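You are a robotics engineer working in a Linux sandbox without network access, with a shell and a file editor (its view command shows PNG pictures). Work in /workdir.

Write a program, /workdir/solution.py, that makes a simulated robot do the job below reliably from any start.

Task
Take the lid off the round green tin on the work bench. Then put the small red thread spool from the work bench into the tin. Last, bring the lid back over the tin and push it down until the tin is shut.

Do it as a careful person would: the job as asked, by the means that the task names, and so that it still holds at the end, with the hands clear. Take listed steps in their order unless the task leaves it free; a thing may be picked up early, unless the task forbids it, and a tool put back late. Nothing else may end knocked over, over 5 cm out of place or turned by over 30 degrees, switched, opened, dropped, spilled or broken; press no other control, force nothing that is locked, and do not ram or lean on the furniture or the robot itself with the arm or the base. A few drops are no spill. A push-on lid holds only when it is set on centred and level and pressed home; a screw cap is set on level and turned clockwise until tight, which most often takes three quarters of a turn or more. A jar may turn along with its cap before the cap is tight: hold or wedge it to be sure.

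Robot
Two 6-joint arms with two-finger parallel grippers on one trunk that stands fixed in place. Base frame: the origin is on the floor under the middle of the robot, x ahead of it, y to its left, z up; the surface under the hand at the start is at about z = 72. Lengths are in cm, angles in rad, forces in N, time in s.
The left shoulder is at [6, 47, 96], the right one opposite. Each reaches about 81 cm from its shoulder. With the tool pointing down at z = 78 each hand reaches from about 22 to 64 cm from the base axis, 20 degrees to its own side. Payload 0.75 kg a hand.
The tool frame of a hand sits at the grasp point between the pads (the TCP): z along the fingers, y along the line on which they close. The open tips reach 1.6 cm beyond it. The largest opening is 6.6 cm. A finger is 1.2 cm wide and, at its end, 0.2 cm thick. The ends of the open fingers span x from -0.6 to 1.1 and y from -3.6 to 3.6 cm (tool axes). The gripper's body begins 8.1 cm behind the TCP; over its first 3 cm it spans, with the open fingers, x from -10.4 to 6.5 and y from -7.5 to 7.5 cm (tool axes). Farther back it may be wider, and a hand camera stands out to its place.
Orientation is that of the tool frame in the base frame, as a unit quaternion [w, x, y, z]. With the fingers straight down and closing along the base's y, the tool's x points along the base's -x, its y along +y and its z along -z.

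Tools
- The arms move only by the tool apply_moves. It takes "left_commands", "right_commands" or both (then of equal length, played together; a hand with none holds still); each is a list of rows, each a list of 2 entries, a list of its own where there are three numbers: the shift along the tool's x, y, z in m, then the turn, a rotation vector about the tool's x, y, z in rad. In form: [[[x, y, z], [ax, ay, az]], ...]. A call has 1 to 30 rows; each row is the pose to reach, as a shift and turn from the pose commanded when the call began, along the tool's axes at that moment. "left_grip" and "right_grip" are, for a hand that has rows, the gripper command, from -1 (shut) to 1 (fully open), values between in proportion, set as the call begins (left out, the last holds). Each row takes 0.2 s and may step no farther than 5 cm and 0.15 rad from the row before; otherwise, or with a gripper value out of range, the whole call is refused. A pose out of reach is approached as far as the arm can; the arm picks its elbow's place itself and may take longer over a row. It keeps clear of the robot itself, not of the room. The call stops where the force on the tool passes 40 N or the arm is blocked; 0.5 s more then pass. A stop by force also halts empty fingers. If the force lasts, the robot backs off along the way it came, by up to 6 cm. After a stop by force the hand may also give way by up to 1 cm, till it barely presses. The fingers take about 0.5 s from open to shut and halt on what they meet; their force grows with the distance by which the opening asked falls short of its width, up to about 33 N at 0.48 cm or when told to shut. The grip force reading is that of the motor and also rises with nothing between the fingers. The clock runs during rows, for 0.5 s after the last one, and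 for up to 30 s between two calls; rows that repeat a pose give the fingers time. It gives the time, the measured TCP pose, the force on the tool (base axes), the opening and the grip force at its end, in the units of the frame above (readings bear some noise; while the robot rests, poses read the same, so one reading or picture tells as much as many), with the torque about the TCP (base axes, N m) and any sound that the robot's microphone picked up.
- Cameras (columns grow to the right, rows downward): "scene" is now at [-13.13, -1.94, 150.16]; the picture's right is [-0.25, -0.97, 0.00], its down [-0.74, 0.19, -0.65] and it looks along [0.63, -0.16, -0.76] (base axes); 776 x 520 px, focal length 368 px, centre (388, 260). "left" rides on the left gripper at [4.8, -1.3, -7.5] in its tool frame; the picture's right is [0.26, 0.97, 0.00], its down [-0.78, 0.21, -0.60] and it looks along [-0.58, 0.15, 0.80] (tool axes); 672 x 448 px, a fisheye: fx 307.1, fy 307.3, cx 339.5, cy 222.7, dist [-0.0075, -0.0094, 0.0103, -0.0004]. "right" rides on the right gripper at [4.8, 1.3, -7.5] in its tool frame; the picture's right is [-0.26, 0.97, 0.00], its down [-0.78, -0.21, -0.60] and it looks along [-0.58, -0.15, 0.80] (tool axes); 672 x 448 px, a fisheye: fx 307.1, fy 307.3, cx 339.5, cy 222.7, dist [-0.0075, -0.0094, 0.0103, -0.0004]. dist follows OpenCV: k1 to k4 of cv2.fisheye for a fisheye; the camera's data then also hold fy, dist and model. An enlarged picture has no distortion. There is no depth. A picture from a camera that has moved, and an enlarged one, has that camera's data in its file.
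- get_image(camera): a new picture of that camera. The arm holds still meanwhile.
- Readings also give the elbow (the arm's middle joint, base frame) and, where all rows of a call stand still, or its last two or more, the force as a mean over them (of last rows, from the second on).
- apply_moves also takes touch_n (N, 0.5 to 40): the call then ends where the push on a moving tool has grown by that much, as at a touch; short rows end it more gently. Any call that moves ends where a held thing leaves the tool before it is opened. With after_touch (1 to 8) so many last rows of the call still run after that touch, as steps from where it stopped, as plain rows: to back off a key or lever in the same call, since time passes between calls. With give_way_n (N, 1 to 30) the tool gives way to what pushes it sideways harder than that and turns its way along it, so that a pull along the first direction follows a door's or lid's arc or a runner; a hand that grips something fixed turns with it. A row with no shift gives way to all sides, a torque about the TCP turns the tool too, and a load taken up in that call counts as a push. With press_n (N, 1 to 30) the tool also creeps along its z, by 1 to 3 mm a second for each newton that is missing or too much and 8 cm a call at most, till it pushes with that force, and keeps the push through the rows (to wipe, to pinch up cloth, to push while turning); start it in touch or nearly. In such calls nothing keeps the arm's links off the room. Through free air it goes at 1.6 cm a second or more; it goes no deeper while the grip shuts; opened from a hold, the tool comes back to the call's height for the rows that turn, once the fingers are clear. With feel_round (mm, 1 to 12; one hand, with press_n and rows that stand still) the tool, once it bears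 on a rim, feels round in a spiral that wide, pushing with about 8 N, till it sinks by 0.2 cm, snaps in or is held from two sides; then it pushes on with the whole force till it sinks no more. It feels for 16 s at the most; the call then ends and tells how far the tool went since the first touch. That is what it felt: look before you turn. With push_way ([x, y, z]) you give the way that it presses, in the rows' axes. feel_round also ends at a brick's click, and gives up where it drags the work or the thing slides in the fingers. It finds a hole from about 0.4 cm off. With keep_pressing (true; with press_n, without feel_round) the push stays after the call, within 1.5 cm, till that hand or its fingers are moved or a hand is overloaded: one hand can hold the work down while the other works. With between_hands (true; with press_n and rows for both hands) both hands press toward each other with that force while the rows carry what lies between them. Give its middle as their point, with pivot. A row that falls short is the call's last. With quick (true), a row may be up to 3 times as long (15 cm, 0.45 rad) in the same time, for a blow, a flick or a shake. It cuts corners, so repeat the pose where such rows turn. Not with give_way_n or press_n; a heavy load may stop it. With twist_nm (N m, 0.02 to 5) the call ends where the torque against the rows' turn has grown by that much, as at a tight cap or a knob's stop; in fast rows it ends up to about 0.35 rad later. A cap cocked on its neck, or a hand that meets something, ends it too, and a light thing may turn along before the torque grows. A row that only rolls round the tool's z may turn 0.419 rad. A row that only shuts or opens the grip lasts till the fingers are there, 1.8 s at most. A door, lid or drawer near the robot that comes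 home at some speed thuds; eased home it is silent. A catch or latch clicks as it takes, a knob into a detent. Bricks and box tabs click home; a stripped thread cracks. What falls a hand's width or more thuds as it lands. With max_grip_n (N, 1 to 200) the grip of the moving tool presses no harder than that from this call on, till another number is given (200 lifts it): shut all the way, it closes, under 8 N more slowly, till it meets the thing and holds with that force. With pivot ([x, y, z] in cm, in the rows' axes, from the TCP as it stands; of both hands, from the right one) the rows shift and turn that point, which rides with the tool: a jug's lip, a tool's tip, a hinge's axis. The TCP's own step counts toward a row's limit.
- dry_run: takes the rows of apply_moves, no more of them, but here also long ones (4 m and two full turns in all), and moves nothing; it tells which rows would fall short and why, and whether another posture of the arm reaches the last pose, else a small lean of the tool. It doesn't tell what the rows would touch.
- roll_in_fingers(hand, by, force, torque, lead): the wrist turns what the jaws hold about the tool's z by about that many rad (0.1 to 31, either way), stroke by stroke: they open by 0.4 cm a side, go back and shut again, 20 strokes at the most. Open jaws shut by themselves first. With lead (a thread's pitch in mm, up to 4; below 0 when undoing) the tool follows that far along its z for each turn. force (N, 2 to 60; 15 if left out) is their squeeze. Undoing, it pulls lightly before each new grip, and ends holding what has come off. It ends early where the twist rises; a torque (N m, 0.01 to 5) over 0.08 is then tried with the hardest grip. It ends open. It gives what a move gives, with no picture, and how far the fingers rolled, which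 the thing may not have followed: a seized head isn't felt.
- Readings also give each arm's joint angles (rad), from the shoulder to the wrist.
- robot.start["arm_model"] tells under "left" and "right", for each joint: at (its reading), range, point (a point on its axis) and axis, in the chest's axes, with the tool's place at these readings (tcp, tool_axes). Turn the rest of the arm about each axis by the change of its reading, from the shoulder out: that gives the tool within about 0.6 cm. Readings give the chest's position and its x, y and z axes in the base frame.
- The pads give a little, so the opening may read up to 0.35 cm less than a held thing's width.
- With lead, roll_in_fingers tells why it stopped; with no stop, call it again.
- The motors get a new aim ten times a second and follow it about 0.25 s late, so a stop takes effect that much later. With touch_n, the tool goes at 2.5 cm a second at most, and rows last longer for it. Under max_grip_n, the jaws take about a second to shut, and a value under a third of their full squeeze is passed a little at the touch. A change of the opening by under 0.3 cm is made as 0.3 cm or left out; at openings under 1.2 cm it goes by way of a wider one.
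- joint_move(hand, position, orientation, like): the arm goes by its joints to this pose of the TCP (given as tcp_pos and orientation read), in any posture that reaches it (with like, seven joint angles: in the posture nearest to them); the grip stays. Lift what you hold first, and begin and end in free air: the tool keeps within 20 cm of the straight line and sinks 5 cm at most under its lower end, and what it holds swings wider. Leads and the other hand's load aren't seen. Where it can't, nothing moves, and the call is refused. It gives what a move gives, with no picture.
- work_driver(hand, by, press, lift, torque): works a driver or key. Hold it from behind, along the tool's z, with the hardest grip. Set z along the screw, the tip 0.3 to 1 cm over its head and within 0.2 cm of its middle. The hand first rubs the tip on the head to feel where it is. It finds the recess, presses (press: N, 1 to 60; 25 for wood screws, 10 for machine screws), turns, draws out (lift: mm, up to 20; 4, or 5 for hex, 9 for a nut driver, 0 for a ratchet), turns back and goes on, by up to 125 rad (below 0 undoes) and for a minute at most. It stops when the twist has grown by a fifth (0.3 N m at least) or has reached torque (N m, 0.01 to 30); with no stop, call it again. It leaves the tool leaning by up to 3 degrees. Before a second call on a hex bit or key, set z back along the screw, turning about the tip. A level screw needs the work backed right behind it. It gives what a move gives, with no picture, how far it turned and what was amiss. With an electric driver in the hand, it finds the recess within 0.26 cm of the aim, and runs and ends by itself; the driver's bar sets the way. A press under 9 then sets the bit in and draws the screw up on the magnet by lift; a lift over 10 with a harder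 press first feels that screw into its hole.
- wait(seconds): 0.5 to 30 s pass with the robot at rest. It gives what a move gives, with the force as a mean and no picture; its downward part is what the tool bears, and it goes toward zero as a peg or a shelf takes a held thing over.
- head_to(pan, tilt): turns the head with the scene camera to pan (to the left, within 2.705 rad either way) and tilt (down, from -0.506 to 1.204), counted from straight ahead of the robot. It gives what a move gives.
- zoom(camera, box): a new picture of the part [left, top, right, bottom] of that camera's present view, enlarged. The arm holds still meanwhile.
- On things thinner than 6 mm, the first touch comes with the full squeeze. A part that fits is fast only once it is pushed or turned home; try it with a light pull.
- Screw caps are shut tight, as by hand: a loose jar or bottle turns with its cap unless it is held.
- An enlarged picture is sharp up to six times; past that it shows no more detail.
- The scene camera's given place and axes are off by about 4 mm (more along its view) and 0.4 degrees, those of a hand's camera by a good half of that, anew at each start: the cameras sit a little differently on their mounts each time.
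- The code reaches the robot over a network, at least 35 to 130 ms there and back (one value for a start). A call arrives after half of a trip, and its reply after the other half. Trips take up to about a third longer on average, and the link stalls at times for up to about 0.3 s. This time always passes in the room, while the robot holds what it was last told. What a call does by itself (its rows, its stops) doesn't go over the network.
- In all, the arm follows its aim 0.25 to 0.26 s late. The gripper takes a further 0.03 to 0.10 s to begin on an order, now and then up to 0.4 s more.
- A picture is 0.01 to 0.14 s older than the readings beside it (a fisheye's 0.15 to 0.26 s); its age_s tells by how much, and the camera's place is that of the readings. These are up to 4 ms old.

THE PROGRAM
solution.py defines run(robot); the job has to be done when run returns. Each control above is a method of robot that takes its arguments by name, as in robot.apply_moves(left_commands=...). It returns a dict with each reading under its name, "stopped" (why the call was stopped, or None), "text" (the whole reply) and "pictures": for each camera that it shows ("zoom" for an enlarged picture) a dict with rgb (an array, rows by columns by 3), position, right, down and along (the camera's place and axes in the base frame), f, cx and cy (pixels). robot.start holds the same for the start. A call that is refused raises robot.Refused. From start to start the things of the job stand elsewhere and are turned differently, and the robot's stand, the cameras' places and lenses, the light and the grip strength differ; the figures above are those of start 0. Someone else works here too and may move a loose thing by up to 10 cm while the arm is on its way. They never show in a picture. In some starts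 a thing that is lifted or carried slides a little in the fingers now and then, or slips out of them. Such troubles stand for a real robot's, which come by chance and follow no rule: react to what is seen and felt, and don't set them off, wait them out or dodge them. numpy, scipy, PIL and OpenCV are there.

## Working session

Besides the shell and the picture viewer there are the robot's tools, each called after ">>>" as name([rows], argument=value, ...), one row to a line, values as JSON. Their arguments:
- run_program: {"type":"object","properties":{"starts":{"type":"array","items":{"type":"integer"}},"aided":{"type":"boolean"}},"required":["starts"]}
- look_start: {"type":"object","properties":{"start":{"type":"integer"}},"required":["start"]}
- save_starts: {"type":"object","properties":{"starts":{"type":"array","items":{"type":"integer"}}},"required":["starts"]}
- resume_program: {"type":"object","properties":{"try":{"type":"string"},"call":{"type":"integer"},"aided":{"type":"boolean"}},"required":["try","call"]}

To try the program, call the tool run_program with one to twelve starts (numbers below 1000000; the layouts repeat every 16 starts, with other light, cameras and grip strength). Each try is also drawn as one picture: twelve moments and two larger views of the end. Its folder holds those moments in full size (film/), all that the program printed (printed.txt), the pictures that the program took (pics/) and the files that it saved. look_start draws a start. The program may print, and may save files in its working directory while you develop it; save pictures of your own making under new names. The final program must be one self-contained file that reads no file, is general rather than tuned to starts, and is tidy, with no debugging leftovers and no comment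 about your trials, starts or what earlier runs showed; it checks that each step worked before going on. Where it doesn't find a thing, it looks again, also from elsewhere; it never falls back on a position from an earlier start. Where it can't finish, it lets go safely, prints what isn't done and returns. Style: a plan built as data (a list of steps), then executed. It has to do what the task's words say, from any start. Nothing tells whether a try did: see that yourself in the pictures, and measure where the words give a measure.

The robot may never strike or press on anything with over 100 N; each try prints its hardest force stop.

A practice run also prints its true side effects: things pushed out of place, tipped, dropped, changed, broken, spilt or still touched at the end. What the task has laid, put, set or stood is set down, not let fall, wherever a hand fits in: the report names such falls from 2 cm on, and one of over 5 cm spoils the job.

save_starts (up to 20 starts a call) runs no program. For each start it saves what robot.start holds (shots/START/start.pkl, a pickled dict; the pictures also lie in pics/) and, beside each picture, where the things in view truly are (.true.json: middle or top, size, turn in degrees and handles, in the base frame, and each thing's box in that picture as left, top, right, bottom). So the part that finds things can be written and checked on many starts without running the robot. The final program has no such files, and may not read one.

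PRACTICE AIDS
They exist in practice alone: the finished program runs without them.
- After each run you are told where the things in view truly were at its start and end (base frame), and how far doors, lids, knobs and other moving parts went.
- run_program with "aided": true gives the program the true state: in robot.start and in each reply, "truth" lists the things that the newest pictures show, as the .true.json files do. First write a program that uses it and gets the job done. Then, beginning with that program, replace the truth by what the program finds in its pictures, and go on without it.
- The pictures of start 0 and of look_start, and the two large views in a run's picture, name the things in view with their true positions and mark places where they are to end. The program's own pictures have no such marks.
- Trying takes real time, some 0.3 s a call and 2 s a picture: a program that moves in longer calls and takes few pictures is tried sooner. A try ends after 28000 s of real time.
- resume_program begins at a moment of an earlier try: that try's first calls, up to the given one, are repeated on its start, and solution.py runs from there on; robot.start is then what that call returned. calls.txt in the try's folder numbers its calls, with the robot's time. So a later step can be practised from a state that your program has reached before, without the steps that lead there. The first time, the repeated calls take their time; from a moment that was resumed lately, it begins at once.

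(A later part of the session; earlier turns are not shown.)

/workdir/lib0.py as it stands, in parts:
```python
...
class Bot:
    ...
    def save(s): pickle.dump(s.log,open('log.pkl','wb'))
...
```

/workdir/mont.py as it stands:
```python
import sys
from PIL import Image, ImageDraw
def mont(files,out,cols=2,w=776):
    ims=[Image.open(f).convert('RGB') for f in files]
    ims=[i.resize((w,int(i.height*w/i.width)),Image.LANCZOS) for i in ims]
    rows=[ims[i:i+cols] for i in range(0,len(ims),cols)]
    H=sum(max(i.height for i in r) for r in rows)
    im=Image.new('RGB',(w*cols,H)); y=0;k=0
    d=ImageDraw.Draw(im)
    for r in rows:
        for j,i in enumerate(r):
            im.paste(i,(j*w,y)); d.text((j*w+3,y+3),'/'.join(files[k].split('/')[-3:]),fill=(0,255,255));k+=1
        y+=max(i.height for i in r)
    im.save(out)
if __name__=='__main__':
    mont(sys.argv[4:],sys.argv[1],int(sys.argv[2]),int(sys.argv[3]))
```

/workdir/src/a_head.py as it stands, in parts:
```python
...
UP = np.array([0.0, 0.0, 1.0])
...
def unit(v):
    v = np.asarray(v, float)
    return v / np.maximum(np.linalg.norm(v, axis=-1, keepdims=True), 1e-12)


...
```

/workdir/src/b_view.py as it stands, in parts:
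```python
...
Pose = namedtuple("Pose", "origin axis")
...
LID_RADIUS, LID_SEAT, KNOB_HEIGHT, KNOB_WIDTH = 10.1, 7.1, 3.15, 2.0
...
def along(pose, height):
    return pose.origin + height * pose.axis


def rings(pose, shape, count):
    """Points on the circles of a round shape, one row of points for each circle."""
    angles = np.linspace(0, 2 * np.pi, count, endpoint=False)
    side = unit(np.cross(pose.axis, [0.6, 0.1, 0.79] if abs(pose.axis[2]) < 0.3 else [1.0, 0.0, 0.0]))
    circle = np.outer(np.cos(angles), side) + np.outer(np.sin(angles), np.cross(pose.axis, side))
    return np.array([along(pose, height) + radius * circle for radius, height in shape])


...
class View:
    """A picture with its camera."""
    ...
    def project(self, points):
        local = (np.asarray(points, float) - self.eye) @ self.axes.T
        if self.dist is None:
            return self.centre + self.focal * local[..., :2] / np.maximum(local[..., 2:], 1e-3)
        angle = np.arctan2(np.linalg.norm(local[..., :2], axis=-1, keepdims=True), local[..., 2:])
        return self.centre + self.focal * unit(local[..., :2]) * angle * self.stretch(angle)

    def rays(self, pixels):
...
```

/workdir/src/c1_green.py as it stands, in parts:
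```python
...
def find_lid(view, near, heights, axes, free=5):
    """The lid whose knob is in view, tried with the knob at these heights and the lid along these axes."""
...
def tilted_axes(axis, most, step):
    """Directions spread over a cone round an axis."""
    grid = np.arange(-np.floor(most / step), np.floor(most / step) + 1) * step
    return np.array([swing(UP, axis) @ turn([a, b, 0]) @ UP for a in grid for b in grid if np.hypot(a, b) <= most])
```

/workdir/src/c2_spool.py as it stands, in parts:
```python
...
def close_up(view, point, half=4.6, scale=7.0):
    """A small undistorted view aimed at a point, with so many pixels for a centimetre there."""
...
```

>>> run_program(starts=[0,1], aided=true)

```text
start 0: the program ran to its end; ended at 453 s after 330 calls; force stops 0; side effects: none; picture: runs/010_start0/film.png
truly, at the start (base frame, cm): biscuit tin middle [38.2, 0.7, 76.2], turned -90.0 degrees; thread spool middle [46.4, 23.2, 74.1], turned 87.0 degrees; lid middle [38.2, 0.7, 80.8], turned -90.0 degrees; kitchen scale tare button middle [52.7, -22.7, 73.9], slid to -0.0 (shut 0.0, open 0.2); long wound shuttle middle [52.5, 23.8, 72.7], turned -88.0 degrees; kitchen scale middle [61.3, -17.1, 72.9], turned -90.0 degrees
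truly, at the end (base frame, cm): biscuit tin middle [38.1, 0.7, 76.2], turned -92.0 degrees; thread spool middle [37.3, 1.3, 74.5], turned 63.0 degrees; lid middle [37.8, -23.5, 73.7], turned -112.0 degrees; kitchen scale tare button middle [52.7, -22.7, 73.9], slid to -0.0 (shut 0.0, open 0.2); long wound shuttle middle [52.5, 23.8, 72.7], turned -88.0 degrees; threading hook middle [59.9, 43.7, 72.4], turned -78.0 degrees
truly, parts that move: kitchen scale tare button slides from 0 (shut) to 2 (open) mm: -0 at the start, -0 to -0 on the way, -0 at the end
== lift_lid
    316 move r t 432.9 p [ 38.29 -23.92  78.71] e [ 0.05 -0.07  0.05] F [ -1  -2 -11] ld [  1 -18  -7  -5   7   7] o 1.98  L[ 38.   -23.6   74.62]/0 T[38.1  0.7 72. ]/0 S[37.3  1.3 74.5]/0
    317 move r t 434.9 p [ 38.6  -24.04  87.14] e [ 0.01 -0.14  0.06] F [ -3   0 -12] ld [ -3 -18  -6  -4   6   4] o 1.98  L[ 38.3  -23.8   83.02]/1 T[38.1  0.7 72. ]/0 S[37.3  1.3 74.5]/0
  * find_lid hand 0.0 None 0.0s
  * find_lid hand 0.21 [ 38.17 -23.95  83.34] tilt [1.49 2.12] 0.3s
Trying to shut the tin: the hand's camera does not show the lid.
    319 move r t 436.7 p [ 38.68 -24.    87.17] e [0.08 0.04 0.03] F [ 4  3 -1] ld [-1  1  0  2  2 -1] o 1.98  L[ 38.4  -23.8   83.02]/1 T[38.1  0.7 72. ]/0 S[37.3  1.3 74.5]/0
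    320 move r t 437.9 p [ 38.15 -23.61  87.26] e [0.   0.25 0.12] F [12  8 -5] ld [  2 -19   7   4   1   2] o 1.98  L[ 37.9  -23.4   83.12]/0 T[38.1  0.7 72. ]/0 S[37.3  1.3 74.5]/0
    321 move r t 440.4 p [ 38.26 -24.    77.23] e [ 0.11 -0.14 -0.13] F [3 2 5] ld [-2 17  6  1 -6  2] o 1.98  L[ 37.9  -23.7   73.12]/0 T[38.1  0.7 72. ]/0 S[37.3  1.3 74.5]/0
    322 nudge r t 441.6 p [ 38.1 -23.8  76.5] e [-0.05  0.06 -0.03] F [-3 -2  4] ld [-2 17  0  8 -6 -7] o 1.98  L[ 37.7  -23.5   72.32]/1 T[38.1  0.7 72. ]/0 S[37.3  1.3 74.5]/0
    323 nudge r t 442.8 p [ 38.22 -23.77  76.13] e [0.07 0.09 0.33] F [-6 -4 15] ld [ -1  27   0  -6 -10   0] o 1.98  L[ 37.8  -23.5   72.02]/0 T[38.1  0.7 72. ]/0 S[37.3  1.3 74.5]/0
    324 nudge r t 444.0 p [ 38.24 -23.77  76.13] e [0.09 0.09 0.7 ] F [-11  -8  24] ld [ -2  38   0   4 -20  -7] o 1.98  L[ 37.8  -23.5   72.02]/0 T[38.1  0.7 72. ]/0 S[37.3  1.3 74.5]/0
    325 relax r t 445.2 p [ 38.21 -23.77  76.12] F [-3 -2 -2] ld [ 0  0  0  3 -1 -3] o 1.98  L[ 37.8  -23.5   72.02]/0 T[38.1  0.7 72. ]/0 S[37.3  1.3 74.5]/0
    326 grip r t 446.8 p [ 38.13 -23.75  76.13] F [-3 -2 -3] ld [ 0  0  0  3 -1 -3] o 4.55  L[ 37.8  -23.5   72.02]/0 T[38.1  0.7 72. ]/0 S[37.3  1.3 74.5]/0
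    327 move r t 449.3 p [ 38.1  -23.95  89.08] e [-0.03 -0.2   0.08] F [ 0 -2 -9] ld [  0 -16  -8   0   6   2] o 4.55  L[ 37.8  -23.5   72.02]/0 T[38.1  0.7 72. ]/0 S[37.3  1.3 74.5]/0
    328 move r t 452.1 p [ 29.74 -38.23 105.16] e [-0.25 -0.24  0.15] F [ 0  1 -8] ld [ 0 -9 -8 -7 10  2] o 4.55  L[ 37.8  -23.5   72.02]/0 T[38.1  0.7 72. ]/0 S[37.3  1.3 74.5]/0
== tin_is_shut
  * find_lid scene 0.9 [ 37.92 -23.26  72.  ] tilt [0. 0.] 0.1s
  * fit_tin scene 0.81 [38.15  0.95 72.  ] tilt [0. 0.] 0.0s
== -> False
Not done: shut the tin.

start 1: the program ran to its end; ended at 195 s after 154 calls; force stops 0; side effects: none; picture: runs/010_start1/film.png
truly, at the start (base frame, cm): biscuit tin middle [46.4, -10.2, 76.2], turned -83.0 degrees; thread spool middle [46.2, 10.1, 74.1], turned 159.0 degrees; lid middle [46.4, -10.2, 80.8], turned -83.0 degrees
truly, at the end (base frame, cm): biscuit tin middle [46.4, -10.5, 76.2], turned -83.0 degrees; thread spool middle [51.4, 15.4, 74.1], turned 170.0 degrees; lid middle [40.8, -34.1, 73.7], turned -98.0 degrees
truly, parts that move: kitchen scale tare button slides from 0 (shut) to 2 (open) mm: -0 at the start, -0 to -0 on the way, -0 at the end; top left pedestal drawer slides from 0 (shut) to 425 (open) mm: 0 at the start, 0 to 0 on the way, 0 at the end; top right pedestal drawer slides from 0 (shut) to 425 (open) mm: 0 at the start, 0 to 0 on the way, 0 at the end; second right pedestal drawer slides from 0 (shut) to 425 (open) mm: 0 at the start, 0 to 0 on the way, 0 at the end; second left pedestal drawer slides from 0 (shut) to 425 (open) mm: 0 at the start, 0 to 0 on the way, 0 at the end
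0.28 -0.05] 0.3s
  way left None
  way right WayIn(lean=np.float64(0.1), height=3.1, short=np.float64(0.0))
    139 grip l t 173.7 p [ 29.78  38.17 105.65] F [11 -5  4] ld [ 5 -8  8 -2  5  6] o 5.18  L[ 40.8  -34.1   72.02]/0 T[ 46.4 -10.5  72. ]/0 S[51.4 15.4 74.1]/0
    140 move l t 177.5 p [47.79 17.55 85.1 ] e [ 0.2   0.1  -0.54] F [-15  12   1] ld [ 5 12 -3 -3 -6 -3] o 5.18  L[ 40.8  -34.1   72.02]/0 T[ 46.4 -10.5  72. ]/0 S[51.4 15.4 74.1]/0
  * fit_spool hand 0.71 [51.2  15.06 73.89] tilt [-0.25  3.14] 0.1s
    142 move l t 179.3 p [50.58 15.33 79.18] e [-0.13 -0.08 -0.39] F [-15  11   3] ld [-1 15 -4  7 -7  0] o 5.18  L[ 40.8  -34.1   72.02]/0 T[ 46.4 -10.5  72. ]/0 S[51.4 15.4 74.1]/0
  * fit_spool hand 0.65 [51.26 15.41 73.86] tilt [0.02 3.37] 0.1s
    144 move l t 180.8 p [51.67 15.27 75.03] e [ 0.12  0.06 -0.08] F [-17  11   5] ld [ -3  15  -1   4 -10  -3] o 5.18  L[ 40.8  -34.1   72.02]/0 T[ 46.4 -10.5  72. ]/0 S[51.4 15.4 74.1]/0
  * fit_spool hand 0.61 [51.48 15.6  73.76] tilt [0.27 3.12] 0.1s
    146 nudge l t 182.2 p [51.95 15.3  74.84] e [ 0.16 -0.09  0.13] F [1 0 4] ld [ 0 20  1 -5 -5 -1] o 5.18  L[ 40.8  -34.1   72.02]/0 T[ 46.4 -10.5  72. ]/0 S[51.4 15.4 74.1]/0
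    147 nudge l t 183.3 p [51.72 15.41 74.82] e [-0.07  0.02  0.11] F [ 2 -1  5] ld [ 0 20  0 -1  5  2] o 5.18  L[ 40.8  -34.1   72.02]/0 T[ 46.4 -10.5  72. ]/0 S[51.4 15.4 74.1]/0
    148 grip l t 186.3 p [51.62 15.48 74.76] F [-2  1  3] ld [ 0 20  0 -1  5  2] o 2.04  L[ 40.8  -34.1   72.02]/0 T[ 46.4 -10.5  72. ]/0 S[51.3 15.4 74.2]/0
Trying to put the spool into the tin: the fingers missed the spool.
    149 relax l t 187.4 p [51.64 15.48 74.77] F [-1  2 -1] ld [0 0 0 0 0 0] o 2.04  L[ 40.8  -34.1   72.02]/0 T[ 46.4 -10.5  72. ]/0 S[51.4 15.4 74.2]/0
    150 grip l t 189.0 p [51.64 15.48 74.77] F [ 0  1 -1] ld [0 0 0 0 0 0] o 4.63  L[ 40.8  -34.1   72.02]/0 T[ 46.4 -10.5  72. ]/0 S[51.4 15.4 74.1]/0
    151 move l t 191.3 p [51.37 15.63 88.61] e [-0.27  0.15 -0.39] F [-2  2 -8] ld [ -1 -18  -8   0  10  -6] o 4.63  L[ 40.8  -34.1   72.02]/0 T[ 46.4 -10.5  72. ]/0 S[51.4 15.4 74.1]/0
    152 move l t 195.1 p [ 29.83  37.96 105.4 ] e [-0.17 -0.03  0.4 ] F [11 -6  4] ld [ 1 -6  2 -3 10  0] o 4.63  L[ 40.8  -34.1   72.02]/0 T[ 46.4 -10.5  72. ]/0 S[51.4 15.4 74.1]/0
== spool_is_in_tin
  * fit_tin scene 0.97 [ 46.28 -11.23  72.  ] tilt [0. 0.] 0.0s
  * find_spool scene 0.71 [51.42 14.69 74.15] tilt [-0.28 -0.03] 0.2s
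== -> False
Not done: put the spool into the tin; shut the tin.
```

```bash
cd /workdir && head -150 runs/010_start0/printed.txt | cut -c1-215
```

```text
== look_round
    1 move l t 2.6 p [ 30.1   38.11 105.16] e [0.11 0.1  0.15] F [12 -6  6] ld [  0 -17   6  -7  -6  -1] o 6.6  L[38.2   0.7  79.12]/0 T[38.2  0.7 72. ]/0 S[46.4 23.2 74.1]/0
    2 move r t 6.3 p [ 29.85 -38.35 105.19] e [-0.14 -0.36  0.18] F [10  4  4] ld [  2 -11   3  -7   7   3] o 6.6  L[38.2   0.7  79.12]/0 T[38.2  0.7 72. ]/0 S[46.4 23.2 74.1]/0
  * find_lid scene 0.62 [38.23  0.98 79.1 ] tilt [0. 0.] 0.1s
  * find_tin scene 0.92 [38.24  0.93 72.  ] tilt [0. 0.] 0.3s
  * fit_tin scene 0.82 [38.24  0.93 72.  ] tilt [0. 0.] 0.0s
== things_are_found
== -> True
== grip_lid
    8 grip r t 10.3 p [ 29.81 -38.39 105.17] F [10  3  5] ld [  2 -11   3  -7   7   3] o 4.59  L[38.2   0.7  79.12]/0 T[38.2  0.7 72. ]/0 S[46.4 23.2 74.1]/0
    9 move r t 14.8 p [36.51 -1.38 89.84] e [-0.11  0.04 -0.68] F [-10 -16   0] ld [ 2  9  0 -3  1 -7] o 4.59  L[38.2   0.7  79.12]/0 T[38.2  0.7 72. ]/0 S[46.4 23.2 74.1]/0
  * find_lid hand 0.49 [38.17  0.04 79.49] tilt [ 2.24 -0.03] 0.3s
    11 move r t 16.8 p [38.39 -0.14 85.89] e [ 0.13  0.08 -0.27] F [-13 -16   1] ld [-3 15 -3  5 -4 -4] o 4.59  L[38.2   0.7  79.12]/0 T[38.2  0.7 72. ]/0 S[46.4 23.2 74.1]/0
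  * find_lid hand 0.42 [38.29  0.15 79.57] tilt [ 2.17 -0.23] 0.3s
    13 move r t 18.5 p [38.49  0.5  83.66] e [-0.09  0.18 -0.12] F [-12 -18   1] ld [ 3 17 -5  4 -6  1] o 4.59  L[38.2   0.7  79.12]/0 T[38.2  0.7 72. ]/0 S[46.4 23.2 74.1]/0
  * find_lid hand 0.4 [38.33  0.21 79.57] tilt [ 2.11 -0.11] 0.5s
    15 nudge r t 20.3 p [38.65  0.46 83.38] e [ 0.02  0.01 -0.11] F [ -8 -12   3] ld [ 0 17  3 -5 -9  0] o 4.59  L[38.2   0.7  79.12]/0 T[38.2  0.7 72. ]/0 S[46.4 23.2 74.1]/0
    16 grip r t 21.9 p [38.71  0.52 83.39] F [-12 -16   2] ld [ 0 17  3 -5 -9  0] o 1.98  L[38.2   0.7  79.12]/0 T[38.2  0.7 72. ]/0 S[46.4 23.2 74.1]/0
  * find_lid hand 0.33 [38.33  0.18 79.69] tilt [ 1.89 -0.01] 0.4s
  * fit_tin scene 0.82 [38.27  0.93 72.  ] tilt [0. 0.] 0.0s
== lift_lid
    19 move r t 24.3 p [38.65  0.28 85.32] e [-0.14 -0.24 -0.57] F [ -1  -1 -10] ld [  0 -24  -4   0   0   1] o 1.98  heard: pop L[38.1   0.4  81.02]/1 T[38.1  0.5 72. ]/0 S[46.4 23.2 74.1]/0
    20 move r t 25.7 p [38.59  0.13 86.79] e [-0.12 -0.15 -0.38] F [ -2  -1 -10] ld [  0 -19  -8   0   8   0] o 1.98  L[38.    0.3  82.52]/1 T[38.1  0.5 72. ]/0 S[46.4 23.2 74.1]/0
  * find_lid hand 0.35 [38.15 -0.27 83.19] tilt [2.64 1.12] 0.4s
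== lay_lid_aside
    23 move r t 29.4 p [ 37.65 -22.44  87.37] e [0.17 0.33 0.57] F [13 10 -4] ld [ -2 -14   7  -6  -4   4] o 1.98  L[ 37.2  -22.3   83.22]/1 T[38.1  0.5 72. ]/0 S[46.4 23.2 74.1]/0
  * find_lid hand 0.15 [ 38.14 -22.15  83.85] tilt [ 7.56 -0.35] 0.2s
  * find_lid hand 0.17 [ 37.68 -22.22  84.39] tilt [ 6.96 -3.39] 0.5s
Trying to take the lid off the tin: the hand's camera does not show the lid.
    25 move r t 31.5 p [ 37.64 -22.35  87.4 ] e [-0.01  0.09  0.03] F [ 1  3 -3] ld [ 0  0 -1 -4  2  3] o 1.98  L[ 37.2  -22.2   83.32]/2 T[38.1  0.5 72. ]/0 S[46.4 23.2 74.1]/0
    26 move r t 34.4 p [38.7   0.28 87.06] e [-0.01 -0.24 -0.31] F [-15 -19  -3] ld [ 5 17 -6 -2  4 -2] o 1.98  L[38.2   0.4  82.82]/1 T[38.1  0.5 72. ]/0 S[46.4 23.2 74.1]/0
    27 move r t 35.6 p [38.85  0.61 84.78] e [0.14 0.09 0.19] F [3 3 5] ld [  1  18   8   5 -10   2] o 1.98  L[38.3   0.8  80.52]/0 T[38.1  0.5 72. ]/0 S[46.4 23.2 74.1]/0
    28 nudge r t 36.8 p [38.64  0.43 83.76] e [-0.07 -0.09 -0.32] F [-12 -19   0] ld [ 0 15 -4  7  1 -3] o 1.98  L[38.1   0.5  79.52]/3 T[38.1  0.5 72. ]/0 S[46.4 23.2 74.1]/0
    29 nudge r t 38.1 p [38.69  0.49 83.39] e [-0.02 -0.03  0.33] F [-5 -5 11] ld [  0  25   2  -2 -14   0] o 1.98  heard: snap L[38.1   0.6  79.12]/0 T[38.1  0.6 72. ]/0 S[46.4 23.2 74.1]/0
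    30 nudge r t 39.3 p [38.74  0.56 83.4 ] e [0.03 0.04 0.71] F [-6 -8 12] ld [  0  30   0   0 -13   0] o 1.98  L[38.2   0.7  79.12]/0 T[38.2  0.7 72. ]/0 S[46.4 23.2 74.1]/0
    31 relax r t 40.5 p [38.74  0.55 83.4 ] F [4 6 2] ld [0 0 0 0 0 1] o 1.98  L[38.2   0.7  79.12]/0 T[38.2  0.7 72. ]/0 S[46.4 23.2 74.1]/0
    32 grip r t 42.1 p [38.74  0.55 83.4 ] F [3 5 0] ld [0 0 0 0 0 1] o 4.55  L[38.2   0.7  79.12]/0 T[38.2  0.7 72. ]/0 S[46.4 23.2 74.1]/0
    33 move r t 43.6 p [38.68  0.21 88.47] e [-0.06 -0.34 -0.53] F [ 0 -1 -8] ld [  0 -19  -8  -3   8   1] o 4.55  L[38.2   0.7  79.12]/0 T[38.2  0.7 72. ]/0 S[46.4 23.2 74.1]/0
    34 move r t 48.2 p [ 29.77 -38.26 105.23] e [-0.22 -0.27  0.22] F [12  5  4] ld [ 6 -6 -1 -7 10  7] o 4.55  L[38.2   0.7  79.12]/0 T[38.2  0.7 72. ]/0 S[46.4 23.2 74.1]/0
== tin_is_open
  * find_lid scene 0.63 [38.25  0.97 79.1 ] tilt [0. 0.] 0.2s
  * fit_tin scene 0.81 [38.26  0.91 72.  ] tilt [0. 0.] 0.0s
== -> False
== grip_lid
    37 grip r t 50.2 p [ 29.77 -38.27 105.23] F [11  4  4] ld [ 6 -6 -1 -7 10  7] o 4.55  L[38.2   0.7  79.12]/0 T[38.2  0.7 72. ]/0 S[46.4 23.2 74.1]/0
    38 move r t 54.6 p [36.74 -1.76 89.83] e [ 0.1  -0.33 -0.69] F [-11 -16  -2] ld [ 5 14 -8 -1  5 -5] o 4.55  L[38.2   0.7  79.12]/0 T[38.2  0.7 72. ]/0 S[46.4 23.2 74.1]/0
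  * find_lid hand 0.5 [38.26  0.08 79.5 ] tilt [ 2.24 -0.1 ] 0.3s
    40 move r t 56.5 p [38.67 -0.27 85.73] e [ 0.32 -0.08 -0.44] F [-13 -18   0] ld [-1 14 -3  3 -5 -4] o 4.55  L[38.2   0.7  79.12]/0 T[38.2  0.7 72. ]/0 S[46.4 23.2 74.1]/0
  * find_lid hand 0.4 [38.37  0.18 79.65] tilt [ 2.32 -0.41] 0.3s
    42 move r t 58.2 p [38.57  0.49 83.73] e [-0.1   0.16 -0.13] F [-10 -16   2] ld [ 3 16 -3  6 -9 -3] o 4.55  L[38.2   0.7  79.12]/0 T[38.2  0.7 72. ]/0 S[46.4 23.2 74.1]/0
  * find_lid hand 0.39 [38.45  0.28 79.66] tilt [ 1.91 -0.49] 0.6s
    44 nudge r t 60.2 p [38.8   0.5  83.55] e [ 0.06  0.01 -0.04] F [-3 -3  4] ld [ 0 18  0 -4 -6  0] o 4.55  L[38.2   0.7  79.12]/0 T[38.2  0.7 72. ]/0 S[46.4 23.2 74.1]/0
    45 grip r t 61.8 p [38.76  0.51 83.45] F [-14 -18   2] ld [ 0 18  0 -4 -6  0] o 1.98  L[38.2   0.7  79.12]/0 T[38.2  0.7 72. ]/0 S[46.4 23.2 74.1]/0
  * find_lid hand 0.35 [38.33  0.16 79.68] tilt [1.84 0.1 ] 0.4s
== lift_lid
    47 move r t 64.2 p [38.67  0.25 85.28] e [-0.17 -0.26 -0.67] F [ -1  -2 -10] ld [ -1 -23  -8   1   4   1] o 1.98  heard: pop L[38.1   0.4  80.92]/1 T[38.1  0.5 72. ]/0 S[46.4 23.2 74.1]/0
    48 move r t 65.5 p [38.63  0.13 86.93] e [-0.1  -0.12 -0.29] F [ -1  -1 -10] ld [  0 -19  -8   0  10   0] o 1.98  L[38.1   0.3  82.62]/1 T[38.1  0.5 72. ]/0 S[46.4 23.2 74.1]/0
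  * find_lid hand 0.35 [38.19 -0.28 83.16] tilt [2.28 0.91] 0.4s
== lay_lid_aside
    51 move r t 69.2 p [ 37.8  -22.43  87.45] e [0.29 0.33 0.51] F [12  9 -6] ld [  0 -14   7  -7  -1   4] o 1.98  L[ 37.3  -22.3   83.22]/2 T[38.1  0.5 72. ]/0 S[46.4 23.2 74.1]/0
  * find_lid hand 0.15 [ 38.34 -22.07  83.88] tilt [ 7.27 -0.56] 0.2s
  * find_lid hand 0.17 [ 38.33 -22.07  83.89] tilt [ 7.34 -0.57] 0.7s
Trying to take the lid off the tin: the hand's camera does not show the lid.
    53 move r t 71.6 p [ 37.78 -22.43  87.43] e [-0.02  0.   -0.02] F [ 1  3 -5] ld [ 0  0  0 -1  0  0] o 1.98  L[ 37.3  -22.3   83.22]/2 T[38.1  0.5 72. ]/0 S[46.4 23.2 74.1]/0
    54 move r t 74.4 p [38.62  0.33 87.09] e [-0.14 -0.18 -0.36] F [-13 -20  -2] ld [ 2 16 -8  3  5 -7] o 1.98  L[38.1   0.5  82.72]/1 T[38.1  0.5 72. ]/0 S[46.4 23.2 74.1]/0
    55 move r t 75.6 p [38.89  0.59 84.79] e [0.13 0.08 0.14] F [4 4 6] ld [ -3  17   8   4 -10  -5] o 1.98  L[38.4   0.8  80.42]/1 T[38.1  0.5 72. ]/0 S[46.4 23.2 74.1]/0
    56 nudge r t 76.9 p [38.67  0.4  83.85] e [-0.09 -0.11 -0.24] F [-10 -15   0] ld [ 0 19 -7  3  3  4] o 1.98  L[38.1   0.5  79.52]/3 T[38.1  0.5 72. ]/0 S[46.4 23.2 74.1]/0
    57 nudge r t 78.1 p [38.73  0.45 83.48] e [-0.03 -0.06  0.33] F [-10 -12   7] ld [  1  25   2   0 -16   0] o 1.98  heard: snap L[38.2   0.6  79.12]/0 T[38.2  0.6 72. ]/0 S[46.4 23.2 74.1]/0
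    58 nudge r t 79.3 p [38.81  0.56 83.45] e [0.05 0.05 0.67] F [ 1  1 11] ld [  0  30   0   1 -11   0] o 1.98  L[38.3   0.7  79.12]/0 T[38.3  0.7 72. ]/0 S[46.4 23.2 74.1]/0
    59 relax r t 80.6 p [38.82  0.55 83.44] F [1 3 1] ld [0 0 0 0 0 0] o 1.98  L[38.3   0.7  79.12]/0 T[38.3  0.7 72. ]/0 S[46.4 23.2 74.1]/0
    60 grip r t 82.2 p [38.82  0.55 83.44] F [3 3 0] ld [0 0 0 0 0 0] o 4.55  L[38.3   0.7  79.12]/0 T[38.3  0.7 72. ]/0 S[46.4 23.2 74.1]/0
    61 move r t 83.7 p [38.76  0.36 88.55] e [-0.06 -0.19 -0.45] F [-1 -1 -9] ld [  0 -20  -8  -5   8   7] o 4.55  L[38.3   0.7  79.12]/0 T[38.3  0.7 72. ]/0 S[46.4 23.2 74.1]/0
    62 move r t 88.3 p [ 29.51 -38.27 105.11] e [-0.48 -0.28  0.1 ] F [8 4 0] ld [ 6 -5 -3 -7 10  3] o 4.55  L[38.3   0.7  79.12]/0 T[38.3  0.7 72. ]/0 S[46.4 23.2 74.1]/0
== tin_is_open
  * find_lid scene 0.64 [38.35  0.99 79.1 ] tilt [0. 0.] 0.2s
  * fit_tin scene 0.81 [38.35  0.93 72.  ] tilt [0. 0.] 0.0s
== -> False
== grip_lid
    65 grip r t 90.2 p [ 29.51 -38.28 105.11] F [8 3 1] ld [ 6 -5 -3 -7 10  3] o 4.55  L[38.3   0.7  79.12]/0 T[38.3  0.7 72. ]/0 S[46.4 23.2 74.1]/0
    66 move r t 94.7 p [36.67 -1.81 89.85] e [-0.04 -0.37 -0.66] F [ -9 -15   0] ld [ 3 14 -8  2  4 -5] o 4.55  L[38.3   0.7  79.12]/0 T[38.3  0.7 72. ]/0 S[46.4 23.2 74.1]/0
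  * find_lid hand 0.5 [38.32  0.09 79.47] tilt [ 2.09 -0.05] 0.3s
    68 move r t 96.6 p [38.57 -0.24 85.87] e [ 0.19 -0.06 -0.27] F [-12 -14   2] ld [-4 16 -8  7 -3 -5] o 4.55  L[38.3   0.7  79.12]/0 T[38.3  0.7 72. ]/0 S[46.4 23.2 74.1]/0
  * find_lid hand 0.41 [38.43  0.2  79.6 ] tilt [ 2.19 -0.36] 0.4s
    70 move r t 98.3 p [38.62  0.41 83.61] e [-0.1   0.06 -0.21] F [-13 -17   2] ld [ 4 17 -6  5 -6 -4] o 4.55  L[38.3   0.7  79.12]/0 T[38.3  0.7 72. ]/0 S[46.4 23.2 74.1]/0
  * find_lid hand 0.4 [38.44  0.17 79.62] tilt [ 2.13 -0.16] 0.6s
    72 grip r t 100.7 p [38.68  0.51 83.58] F [-14 -20  -1] ld [ 4 17 -6  5 -6 -4] o 1.98  L[38.2   0.8  79.12]/0 T[38.2  0.8 72. ]/0 S[46.4 23.2 74.1]/0
  * find_lid hand 0.36 [38.31  0.27 79.66] tilt [1.69 0.12] 0.5s
== lift_lid
    74 move r t 103.1 p [38.5   0.2  85.36] e [-0.25 -0.32 -0.72] F [ -1  -1 -10] ld [  0 -23  -8  -2   6   5] o 1.98  heard: pop L[38.    0.5  80.92]/1 T[38.   0.6 72. ]/0 S[46.4 23.2 74.1]/0
    75 move r t 104.4 p [38.57  0.08 87.13] e [ 0.01 -0.12 -0.22] F [ -1   0 -10] ld [  1 -19  -8   0  10   6] o 1.98  L[38.1   0.4  82.62]/1 T[38.   0.6 72. ]/0 S[46.4 23.2 74.1]/0
  * find_lid hand 0.37 [38.15 -0.2  83.2 ] tilt [2.58 0.8 ] 0.4s
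== lay_lid_aside
    78 move r t 108.2 p [ 37.69 -22.48  87.71] e [0.26 0.38 0.57] F [12 10 -6] ld [ -1 -14   8  -6  -2   3] o 1.98  L[ 37.3  -22.2   83.42]/1 T[38.   0.6 72. ]/0 S[46.4 23.2 74.1]/0
  * find_lid hand 0.0 None 0.1s
  * find_lid hand 0.27 [ 37.34 -22.49  83.8 ] tilt [ 1.57 -1.57] 0.6s
Trying to take the lid off the tin: the hand's camera does not show the lid.
    80 move r t 110.5 p [ 37.74 -22.47  87.71] e [0.05 0.01 0.  ] F [ 7  5 -3] ld [ 0  1  0 -1  3  1] o 1.98  L[ 37.4  -22.2   83.42]/2 T[38.   0.6 72. ]/0 S[46.4 23.2 74.1]/0
    81 move r t 113.5 p [38.62  0.32 87.44] e [-0.06 -0.19 -0.27] F [-14 -20  -2] ld [ 4 15 -4  0  0 -5] o 1.98  L[38.2   0.6  82.92]/1 T[38.   0.6 72. ]/0 S[46.4 23.2 74.1]/0
    82 move r t 114.7 p [38.71  0.69 84.85] e [0.03 0.18 0.07] F [2 3 5] ld [-2 17  8  6 -9 -5] o 1.98  L[38.2   1.   80.42]/1 T[38.   0.6 72. ]/0 S[46.4 23.2 74.1]/0
    83 nudge r t 115.9 p [38.56  0.33 83.94] e [-0.12 -0.18 -0.21] F [-14 -17   0] ld [ 0 17 -3 -7  4  0] o 1.98  L[38.1   0.6  79.42]/2 T[38.   0.6 72. ]/0 S[46.4 23.2 74.1]/0
    84 nudge r t 117.2 p [38.79  0.69 83.7 ] e [0.11 0.18 0.46] F [1 1 9] ld [ 0 27  0 -2 -2  0] o 1.98  L[38.3   1.   79.22]/0 T[38.3  0.9 72. ]/0 S[46.4 23.2 74.1]/0
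    85 relax r t 118.4 p [38.8   0.7  83.69] F [-5 -6  0] ld [0 0 0 0 0 0] o 1.98  L[38.3   1.   79.22]/0 T[38.3  0.9 72. ]/0 S[46.4 23.2 74.1]/0
    86 grip r t 120.0 p [38.8   0.7  83.69] F [-5 -6 -2] ld [0 0 0 0 0 0] o 4.55  L[38.2   0.9  79.22]/0 T[38.3  0.9 72. ]/0 S[46.4 23.2 74.1]/0
    87 move r t 121.4 p [38.76  0.46 88.65] e [-0.04 -0.24 -0.35] F [ 0 -1 -8] ld [  1 -19  -8  -4  10   1] o 4.55  L[38.2   0.9  79.22]/0 T[38.3  0.9 72. ]/0 S[46.4 23.2 74.1]/0
    88 move r t 126.1 p [ 29.85 -38.25 105.27] e [-0.14 -0.26  0.26] F [11  5  5] ld [ 6 -7  0 -7 10  7] o 4.55  L[38.2   0.9  79.22]/0 T[38.3  0.9 72. ]/0 S[46.4 23.2 74.1]/0
== tin_is_open
  * find_lid scene 0.66 [38.43  1.16 79.1 ] tilt [0. 0.] 0.2s
  * fit_tin scene 0.82 [38.35  1.14 72.  ] tilt [0. 0.] 0.0s
== -> False
== grip_lid
    91 grip r t 128.0 p [ 29.85 -38.25 105.27] F [11  4  4] ld [ 6 -7  0 -7 10  7] o 4.55  L[38.2   0.9  79.22]/0 T[38.3  0.9 72. ]/0 S[46.4 23.2 74.1]/0
    92 move r t 132.4 p [36.69 -1.57 89.73] e [-0.06 -0.24 -0.75] F [-12 -18  -3] ld [ 3 12 -5 -1  2 -6] o 4.55  L[38.2   0.9  79.22]/0 T[38.3  0.9 72. ]/0 S[46.4 23.2 74.1]/0
  * find_lid hand 0.5 [38.35  0.29 79.54] tilt [2.26 0.02] 0.5s
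    94 move r t 134.5 p [38.52 -0.05 85.89] e [ 0.11 -0.04 -0.31] F [-13 -18   1] ld [-3 15 -6  5 -4 -2] o 4.55  L[38.2   0.9  79.22]/0 T[38.3  0.9 72. ]/0 S[46.4 23.2 74.1]/0
  * find_lid hand 0.4 [38.4   0.38 79.74] tilt [ 2.24 -0.29] 0.4s
    96 move r t 136.4 p [38.63  0.69 83.78] e [-0.05  0.16 -0.18] F [-4 -7  3] ld [ 3 17 -4  4 -6  3] o 4.55  L[38.2   0.9  79.22]/0 T[38.3  0.9 72. ]/0 S[46.4 23.2 74.1]/0
  * find_lid hand 0.39 [38.5   0.54 79.81] tilt [ 1.85 -0.6 ] 0.4s
    98 grip r t 138.6 p [38.68  0.74 83.81] F [-2 -5  4] ld [ 3 17 -4  4 -6  3] o 2.01  L[38.1   1.   79.22]/0 T[38.2  1.  72. ]/0 S[46.4 23.2 74.1]/0
  * find_lid hand 0.35 [38.28  0.4  79.78] tilt [1.84 0.03] 0.4s
== lift_lid
    100 move r t 140.9 p [38.48  0.39 85.51] e [-0.28 -0.35 -0.8 ] F [ -1  -1 -10] ld [ -1 -23  -8   0   4   6] o 2.01  L[37.9   0.6  80.92]/1 T[37.9  0.6 72. ]/0 S[46.4 23.2 74.1]/0
    101 move r t 142.2 p [38.49  0.33 87.29] e [-0.05 -0.06 -0.24] F [ -1  -1 -10] ld [  0 -23  -3   2   1   0] o 2.01  L[37.9   0.5  82.72]/2 T[37.9  0.6 72. ]/0 S[46.4 23.2 74.1]/0
  * find_lid hand 0.36 [38.02 -0.15 83.27] tilt [2.89 1.7 ] 0.4s
== lay_lid_aside
    104 move r t 145.9 p [ 37.61 -22.51  87.69] e [0.11 0.23 0.38] F [12  9 -3] ld [ -2 -13   4  -7   0   6] o 2.01  L[ 37.2  -22.3   83.22]/1 T[37.9  0.6 72. ]/0 S[46.4 23.2 74.1]/0
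  * find_lid hand 0.17 [ 38.02 -22.33  83.83] tilt [ 6.45 -0.71] 0.3s
  * find_lid hand 0.16 [ 38.02 -22.33  83.83] tilt [ 6.46 -0.72] 0.4s
Trying to take the lid off the tin: the hand's camera does not show the lid.
    106 move r t 148.0 p [ 37.66 -22.49  87.71] e [0.05 0.02 0.02] F [ 8  6 -1] ld [ 1  0  0 -4  2  4] o 2.01  L[ 37.2  -22.3   83.32]/1 T[37.9  0.6 72. ]/0 S[46.4 23.2 74.1]/0
    107 move r t 150.9 p [38.6   0.48 87.31] e [-0.08 -0.26 -0.38] F [-13 -19  -2] ld [ 3 17 -7  2  1 -7] o 2.01  L[38.1   0.7  82.72]/1 T[37.9  0.6 72. ]/0 S[46.4 23.2 74.1]/0
    108 move r t 152.1 p [38.9   0.86 85.04] e [0.22 0.12 0.03] F [3 4 6] ld [-3 15  8  4 -8 -5] o 2.01  L[38.4   1.1  80.42]/1 T[37.9  0.6 72. ]/0 S[46.4 23.2 74.1]/0
    109 nudge r t 153.3 p [38.65  0.67 84.36] e [-0.03 -0.07  0.02] F [-2 -3  3] ld [  0  26 -11   4  17   3] o 2.01  L[38.1   0.8  79.82]/5 T[37.9  0.6 72. ]/0 S[46.4 23.2 74.1]/0
    110 nudge r t 154.7 p [38.76  0.81 84.32] e [0.08 0.07 0.66] F [-3 -4 10] ld [  0  28   2  -1 -11   0] o 2.01  L[38.2   0.9  79.72]/4 T[38.   0.7 72. ]/0 S[46.4 23.2 74.1]/0
    111 relax r t 155.9 p [38.77  0.82 84.31] F [5 7 3] ld [ 0  0  0  1  1 -1] o 2.01  L[38.2   1.   79.72]/4 T[38.   0.7 72. ]/0 S[46.4 23.2 74.1]/0
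    112 grip r t 157.5 p [38.77  0.82 84.31] F [5 8 0] ld [ 0  0  0  1  1 -1] o 4.62  L[38.2   1.   79.72]/4 T[38.   0.7 72. ]/0 S[46.4 23.2 74.1]/0
    113 move r t 158.8 p [38.6   0.45 88.59] e [-0.17 -0.37 -0.41] F [ 0 -2 -8] ld [  0 -17  -8  -3   9   6] o 4.62  L[38.2   1.   79.72]/4 T[38.   0.7 72. ]/0 S[46.4 23.2 74.1]/0
    114 move r t 163.5 p [ 29.75 -38.11 105.12] e [-0.24 -0.12  0.11] F [11  4  3] ld [ 6 -5 -3 -7 10  7] o 4.62  L[38.2   1.   79.72]/4 T[38.   0.7 72. ]/0 S[46.4 23.2 74.1]/0
== tin_is_open
  * find_lid scene 0.47 [38.44  1.   79.1 ] tilt [0. 0.] 0.2s
  * fit_tin scene 0.8 [38.07  0.95 72.  ] tilt [0. 0.] 0.0s
== -> False
== grip_lid
    117 grip r t 165.5 p [ 29.75 -38.12 105.12] F [11  5  3] ld [ 6 -5 -3 -7 10  7] o 4.62  L[38.2   1.   79.72]/4 T[38.   0.7 72. ]/0 S[46.4 23.2 74.1]/0
    118 move r t 170.0 p [36.61 -1.83 89.66] e [-0.18 -0.38 -0.84] F [-11 -17  -2] ld [ 4 14 -8 -1  5 -5] o 4.62  L[38.2   1.   79.72]/4 T[38.   0.7 72. ]/0 S[46.4 23.2 74.1]/0
  * find_lid hand 0.49 [38.2   0.23 80.12] tilt [5.19 3.24] 0.4s
    120 move r t 172.0 p [38.71  0.14 86.46] e [ 0.09 -0.19 -0.32] F [-16 -20  -1] ld [-3 17 -8  4  9 -5] o 4.62  L[38.2   1.   79.72]/4 T[38.   0.7 72. ]/0 S[46.4 23.2 74.1]/0
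  * find_lid hand 0.42 [38.26  0.4  80.27] tilt [5.11 3.17] 0.5s
    122 move r t 173.9 p [38.78  0.97 84.25] e [ 0.02  0.16 -0.2 ] F [-14 -20   0] ld [ 4 16 -4 -4 -4  3] o 4.62  L[38.2   1.   79.72]/4 T[38.   0.7 72. ]/0 S[46.4 23.2 74.1]/0
  * find_lid hand 0.38 [38.23  0.34 80.34] tilt [4.99 3.17] 0.6s
    124 grip r t 176.2 p [38.82  0.99 84.25] F [-15 -23   1] ld [ 4 16 -4 -4 -4  3] o 2.01  L[38.2   1.   79.72]/4 T[38.   0.7 72. ]/0 S[46.4 23.2 74.1]/0
```

```bash
cd /workdir && ls runs/010_start0/pics | head -30 | tr '\n' ' '; cat runs/010_start0/pics/024_right.json | head -c 900; cat >> vt.py <<'E'
def load(run,n):
    f=glob.glob(f'/workdir/runs/{run}/pics/{n:03d}_*.png')[0]; j=json.load(open(f[:-4]+'.json'))
    j['rgb']=np.array(Image.open(f).convert('RGB')); return j
E
python3 mont.py /tmp/m.png 2 672 runs/010_start0/pics/024_right.png runs/010_start0/pics/318_right.png $(ls runs/010_start1/pics/145_left.png) runs/010_start0/pics/017_right.png
```

```text
000_left.json 000_left.png 000_right.json 000_right.png 000_scene.json 000_scene.png 005_scene.json 005_scene.png 006_zoom.json 006_zoom.png 007_zoom.json 007_zoom.png 008_zoom.json 008_zoom.png 012_right.json 012_right.png 014_right.json 014_right.png 016_right.json 016_right.png 020_right.json 020_right.png 021_zoom.json 021_zoom.png 025_right.json 025_right.png 026_zoom.json 026_zoom.png 028_right.json 028_right.png cat: runs/010_start0/pics/024_right.json: No such file or directory
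ls: cannot access 'runs/010_start1/pics/145_left.png': No such file or directory
Traceback (most recent call last):
  File "/workdir/mont.py", line 16, in <module>
    mont(sys.argv[4:],sys.argv[1],int(sys.argv[2]),int(sys.argv[3]))
    ~~~~^^^^^^^^^^^^^^^^^^^^^^^^^^^^^^^^^^^^^^^^^^^^^^^^^^^^^^^^^^^^
  File "/workdir/mont.py", line 4, in mont
    ims=[Image.open(f).convert('RGB') for f in files]
         ~~~~~~~~~~^^^
FileNotFoundError: [Errno 2] No such file or directory: 'runs/010_start0/pics/024_right.png'
```

View /tmp/m.png

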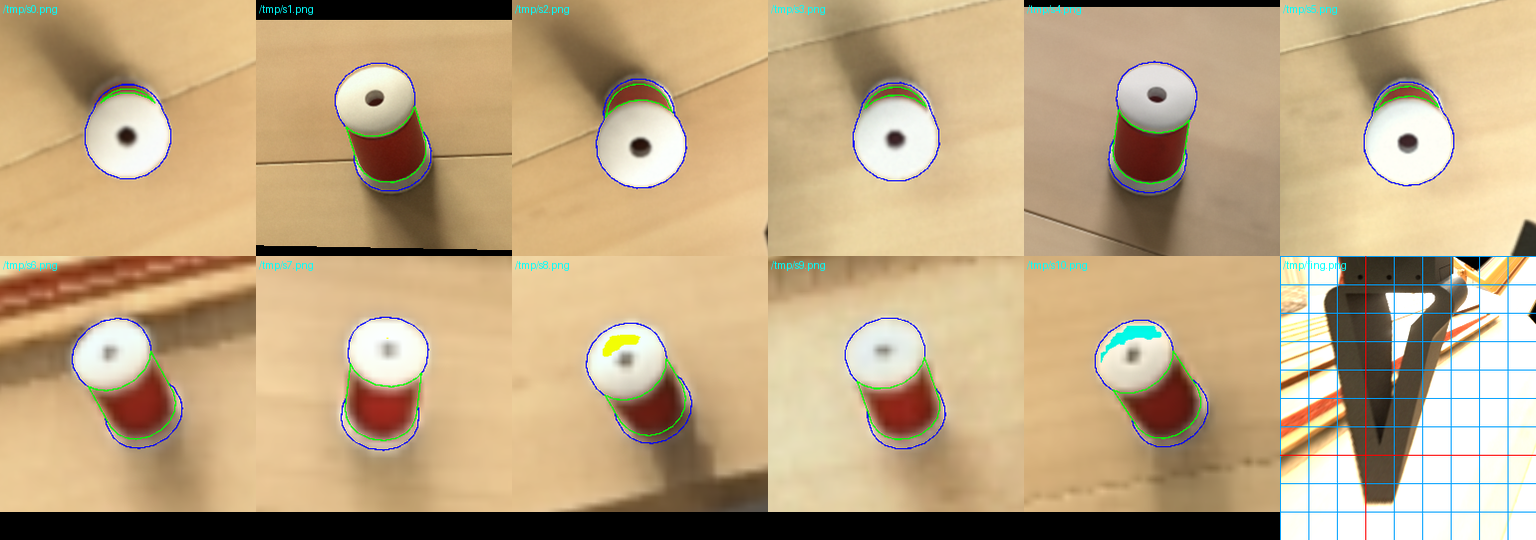

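```bash
cd /workdir && head -32 runs/010_start0/calls.txt | cut -c1-100; ls runs/010_start0/pics | grep png | tail -5;  ls runs/010_start1/pics | grep png | tail -6
```

```text
1 2.6 s apply_moves
2 6.3 s apply_moves
3 7.6 s head_to
4 7.7 s get_image
5 7.9 s zoom
6 8.1 s zoom
7 8.6 s zoom
8 10.3 s apply_moves
9 14.8 s apply_moves
10 15.0 s get_image
11 16.8 s apply_moves
12 16.9 s get_image
13 18.5 s apply_moves
14 18.6 s get_image
15 20.3 s apply_moves
16 21.9 s apply_moves
17 22.1 s get_image
18 22.6 s zoom
19 24.3 s apply_moves
20 25.7 s apply_moves
21 25.8 s get_image
22 26.3 s zoom
23 29.4 s apply_moves
24 29.5 s get_image
25 31.5 s apply_moves
26 34.4 s apply_moves
27 35.6 s apply_moves
28 36.8 s apply_moves
29 38.1 s apply_moves
30 39.3 s apply_moves
31 40.5 s apply_moves
32 42.1 s apply_moves
354_right.png
357_right.png
361_right.png
372_zoom.png
373_zoom.png
163_zoom.png
166_left.png
168_left.png
171_left.png
180_zoom.png
181_zoom.png
```

```bash
cd /workdir && cat >> vt.py <<'E'
def picfile(run,n):
    calls=[int(l.split()[0]) for l in open(f'/workdir/runs/{run}/calls.txt') if 'get_image' in l or 'zoom' in l]
    fs=[f for f in sorted(glob.glob(f'/workdir/runs/{run}/pics/*.png')) if '/000_' not in f]
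    return fs[calls.index(n)]
def load(run,n):
    f=picfile(run,n); j=json.load(open(f[:-4]+'.json'))
    j['rgb']=np.array(Image.open(f).convert('RGB')); return j
E
cat runs/010_start0/pics/028_right.json | tr -d ' \n' | head -c 700; python3 -c "
from vt import *
mont.mont([picfile('010_start0',24),picfile('010_start0',318),picfile('010_start1',145),picfile('010_start0',17)],'/tmp/m.png',2,672)"
```

```text
{"position":[32.18,-25.34,93.88],"right":[-0.3985,0.9129,0.0882],"down":[0.6426,0.2094,0.737],"along":[0.6544,0.3503,-0.67],"f":307.1,"cx":339.5,"cy":222.7,"fy":307.3,"dist":[-0.0075,-0.0094,0.0103,-0.0004],"model":"fisheye","age_s":0.22}
```

View /tmp/m.png

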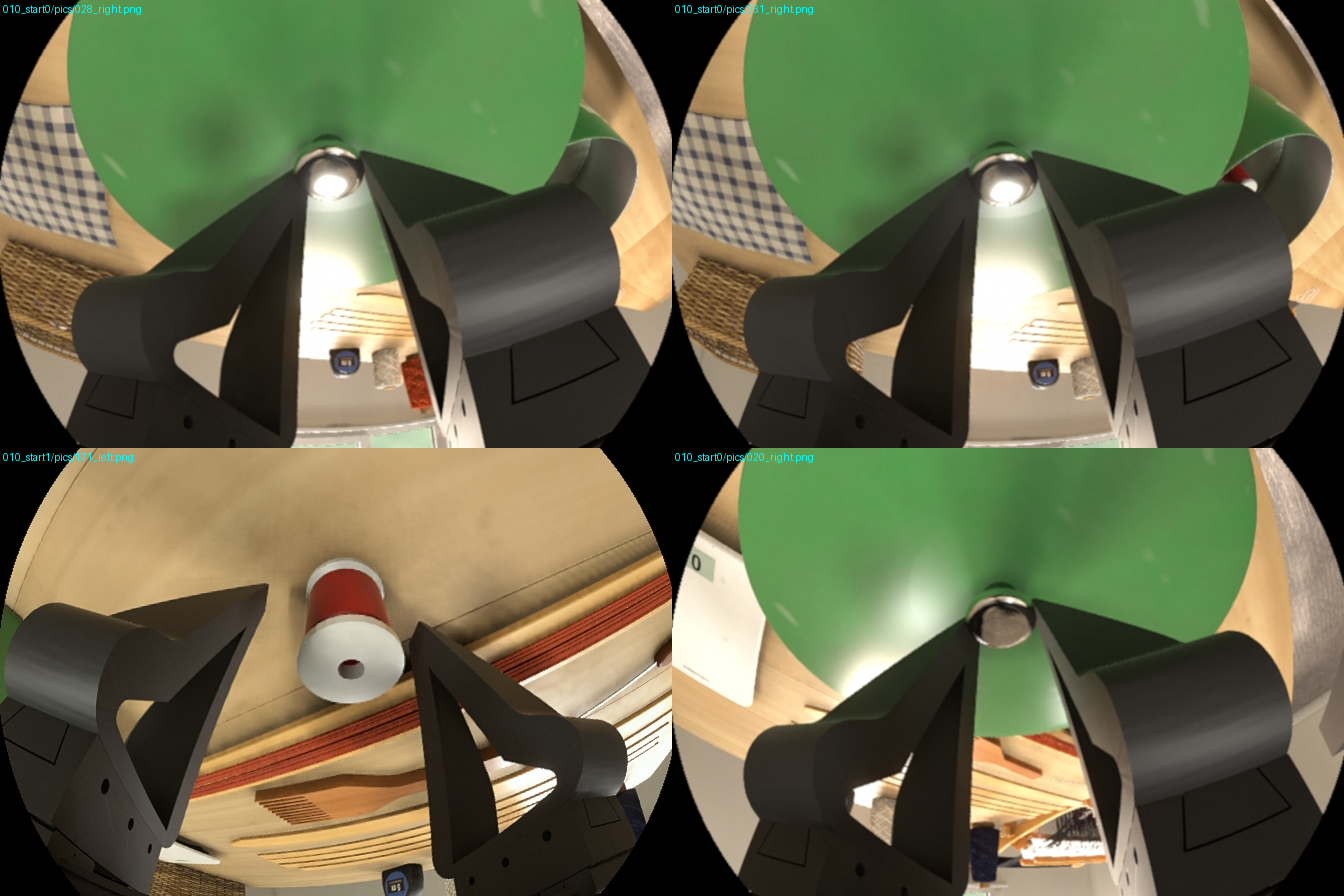

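```bash
cd /workdir && cat > t7.py <<'E'
from vt import *
ims=[]
for run,ns in (('010_start0',(10,12,14,17,24,318)),('010_start1',(10,12,14,17,21,24))):
  calls=[int(l.split()[0]) for l in open(f'/workdir/runs/{run}/calls.txt') if 'get_image' in l]
  if run.endswith('1'): ns=calls[1:7]
  for n in ns:
    p=load(run,n); v=View(p); L=find_lid(v,v.eye+v.axes[2]*12,v.eye[2]-np.arange(6,18,0.75),tilted_axes(UP,0.15,0.07))
    k=along(L.pose,KNOB_HEIGHT) if L.pose else v.eye+9*v.rays([330,178])
    c=close_up(v,k,2.5,50); im=np.clip(c.rgb,0,255).astype(np.uint8).copy()
    for u in c.project(rings(Pose(k,unit(k-v.eye)),[(1.0,0)],24)[0]): cv2.circle(im,tuple(u.round().astype(int)),1,(255,0,255),-1)
    ims.append(im)
Image.fromarray(np.vstack([np.hstack(ims[:6]),np.hstack(ims[6:])])).save('/tmp/m.png')
E
python3 t7.py
```

```text
(no output)
```

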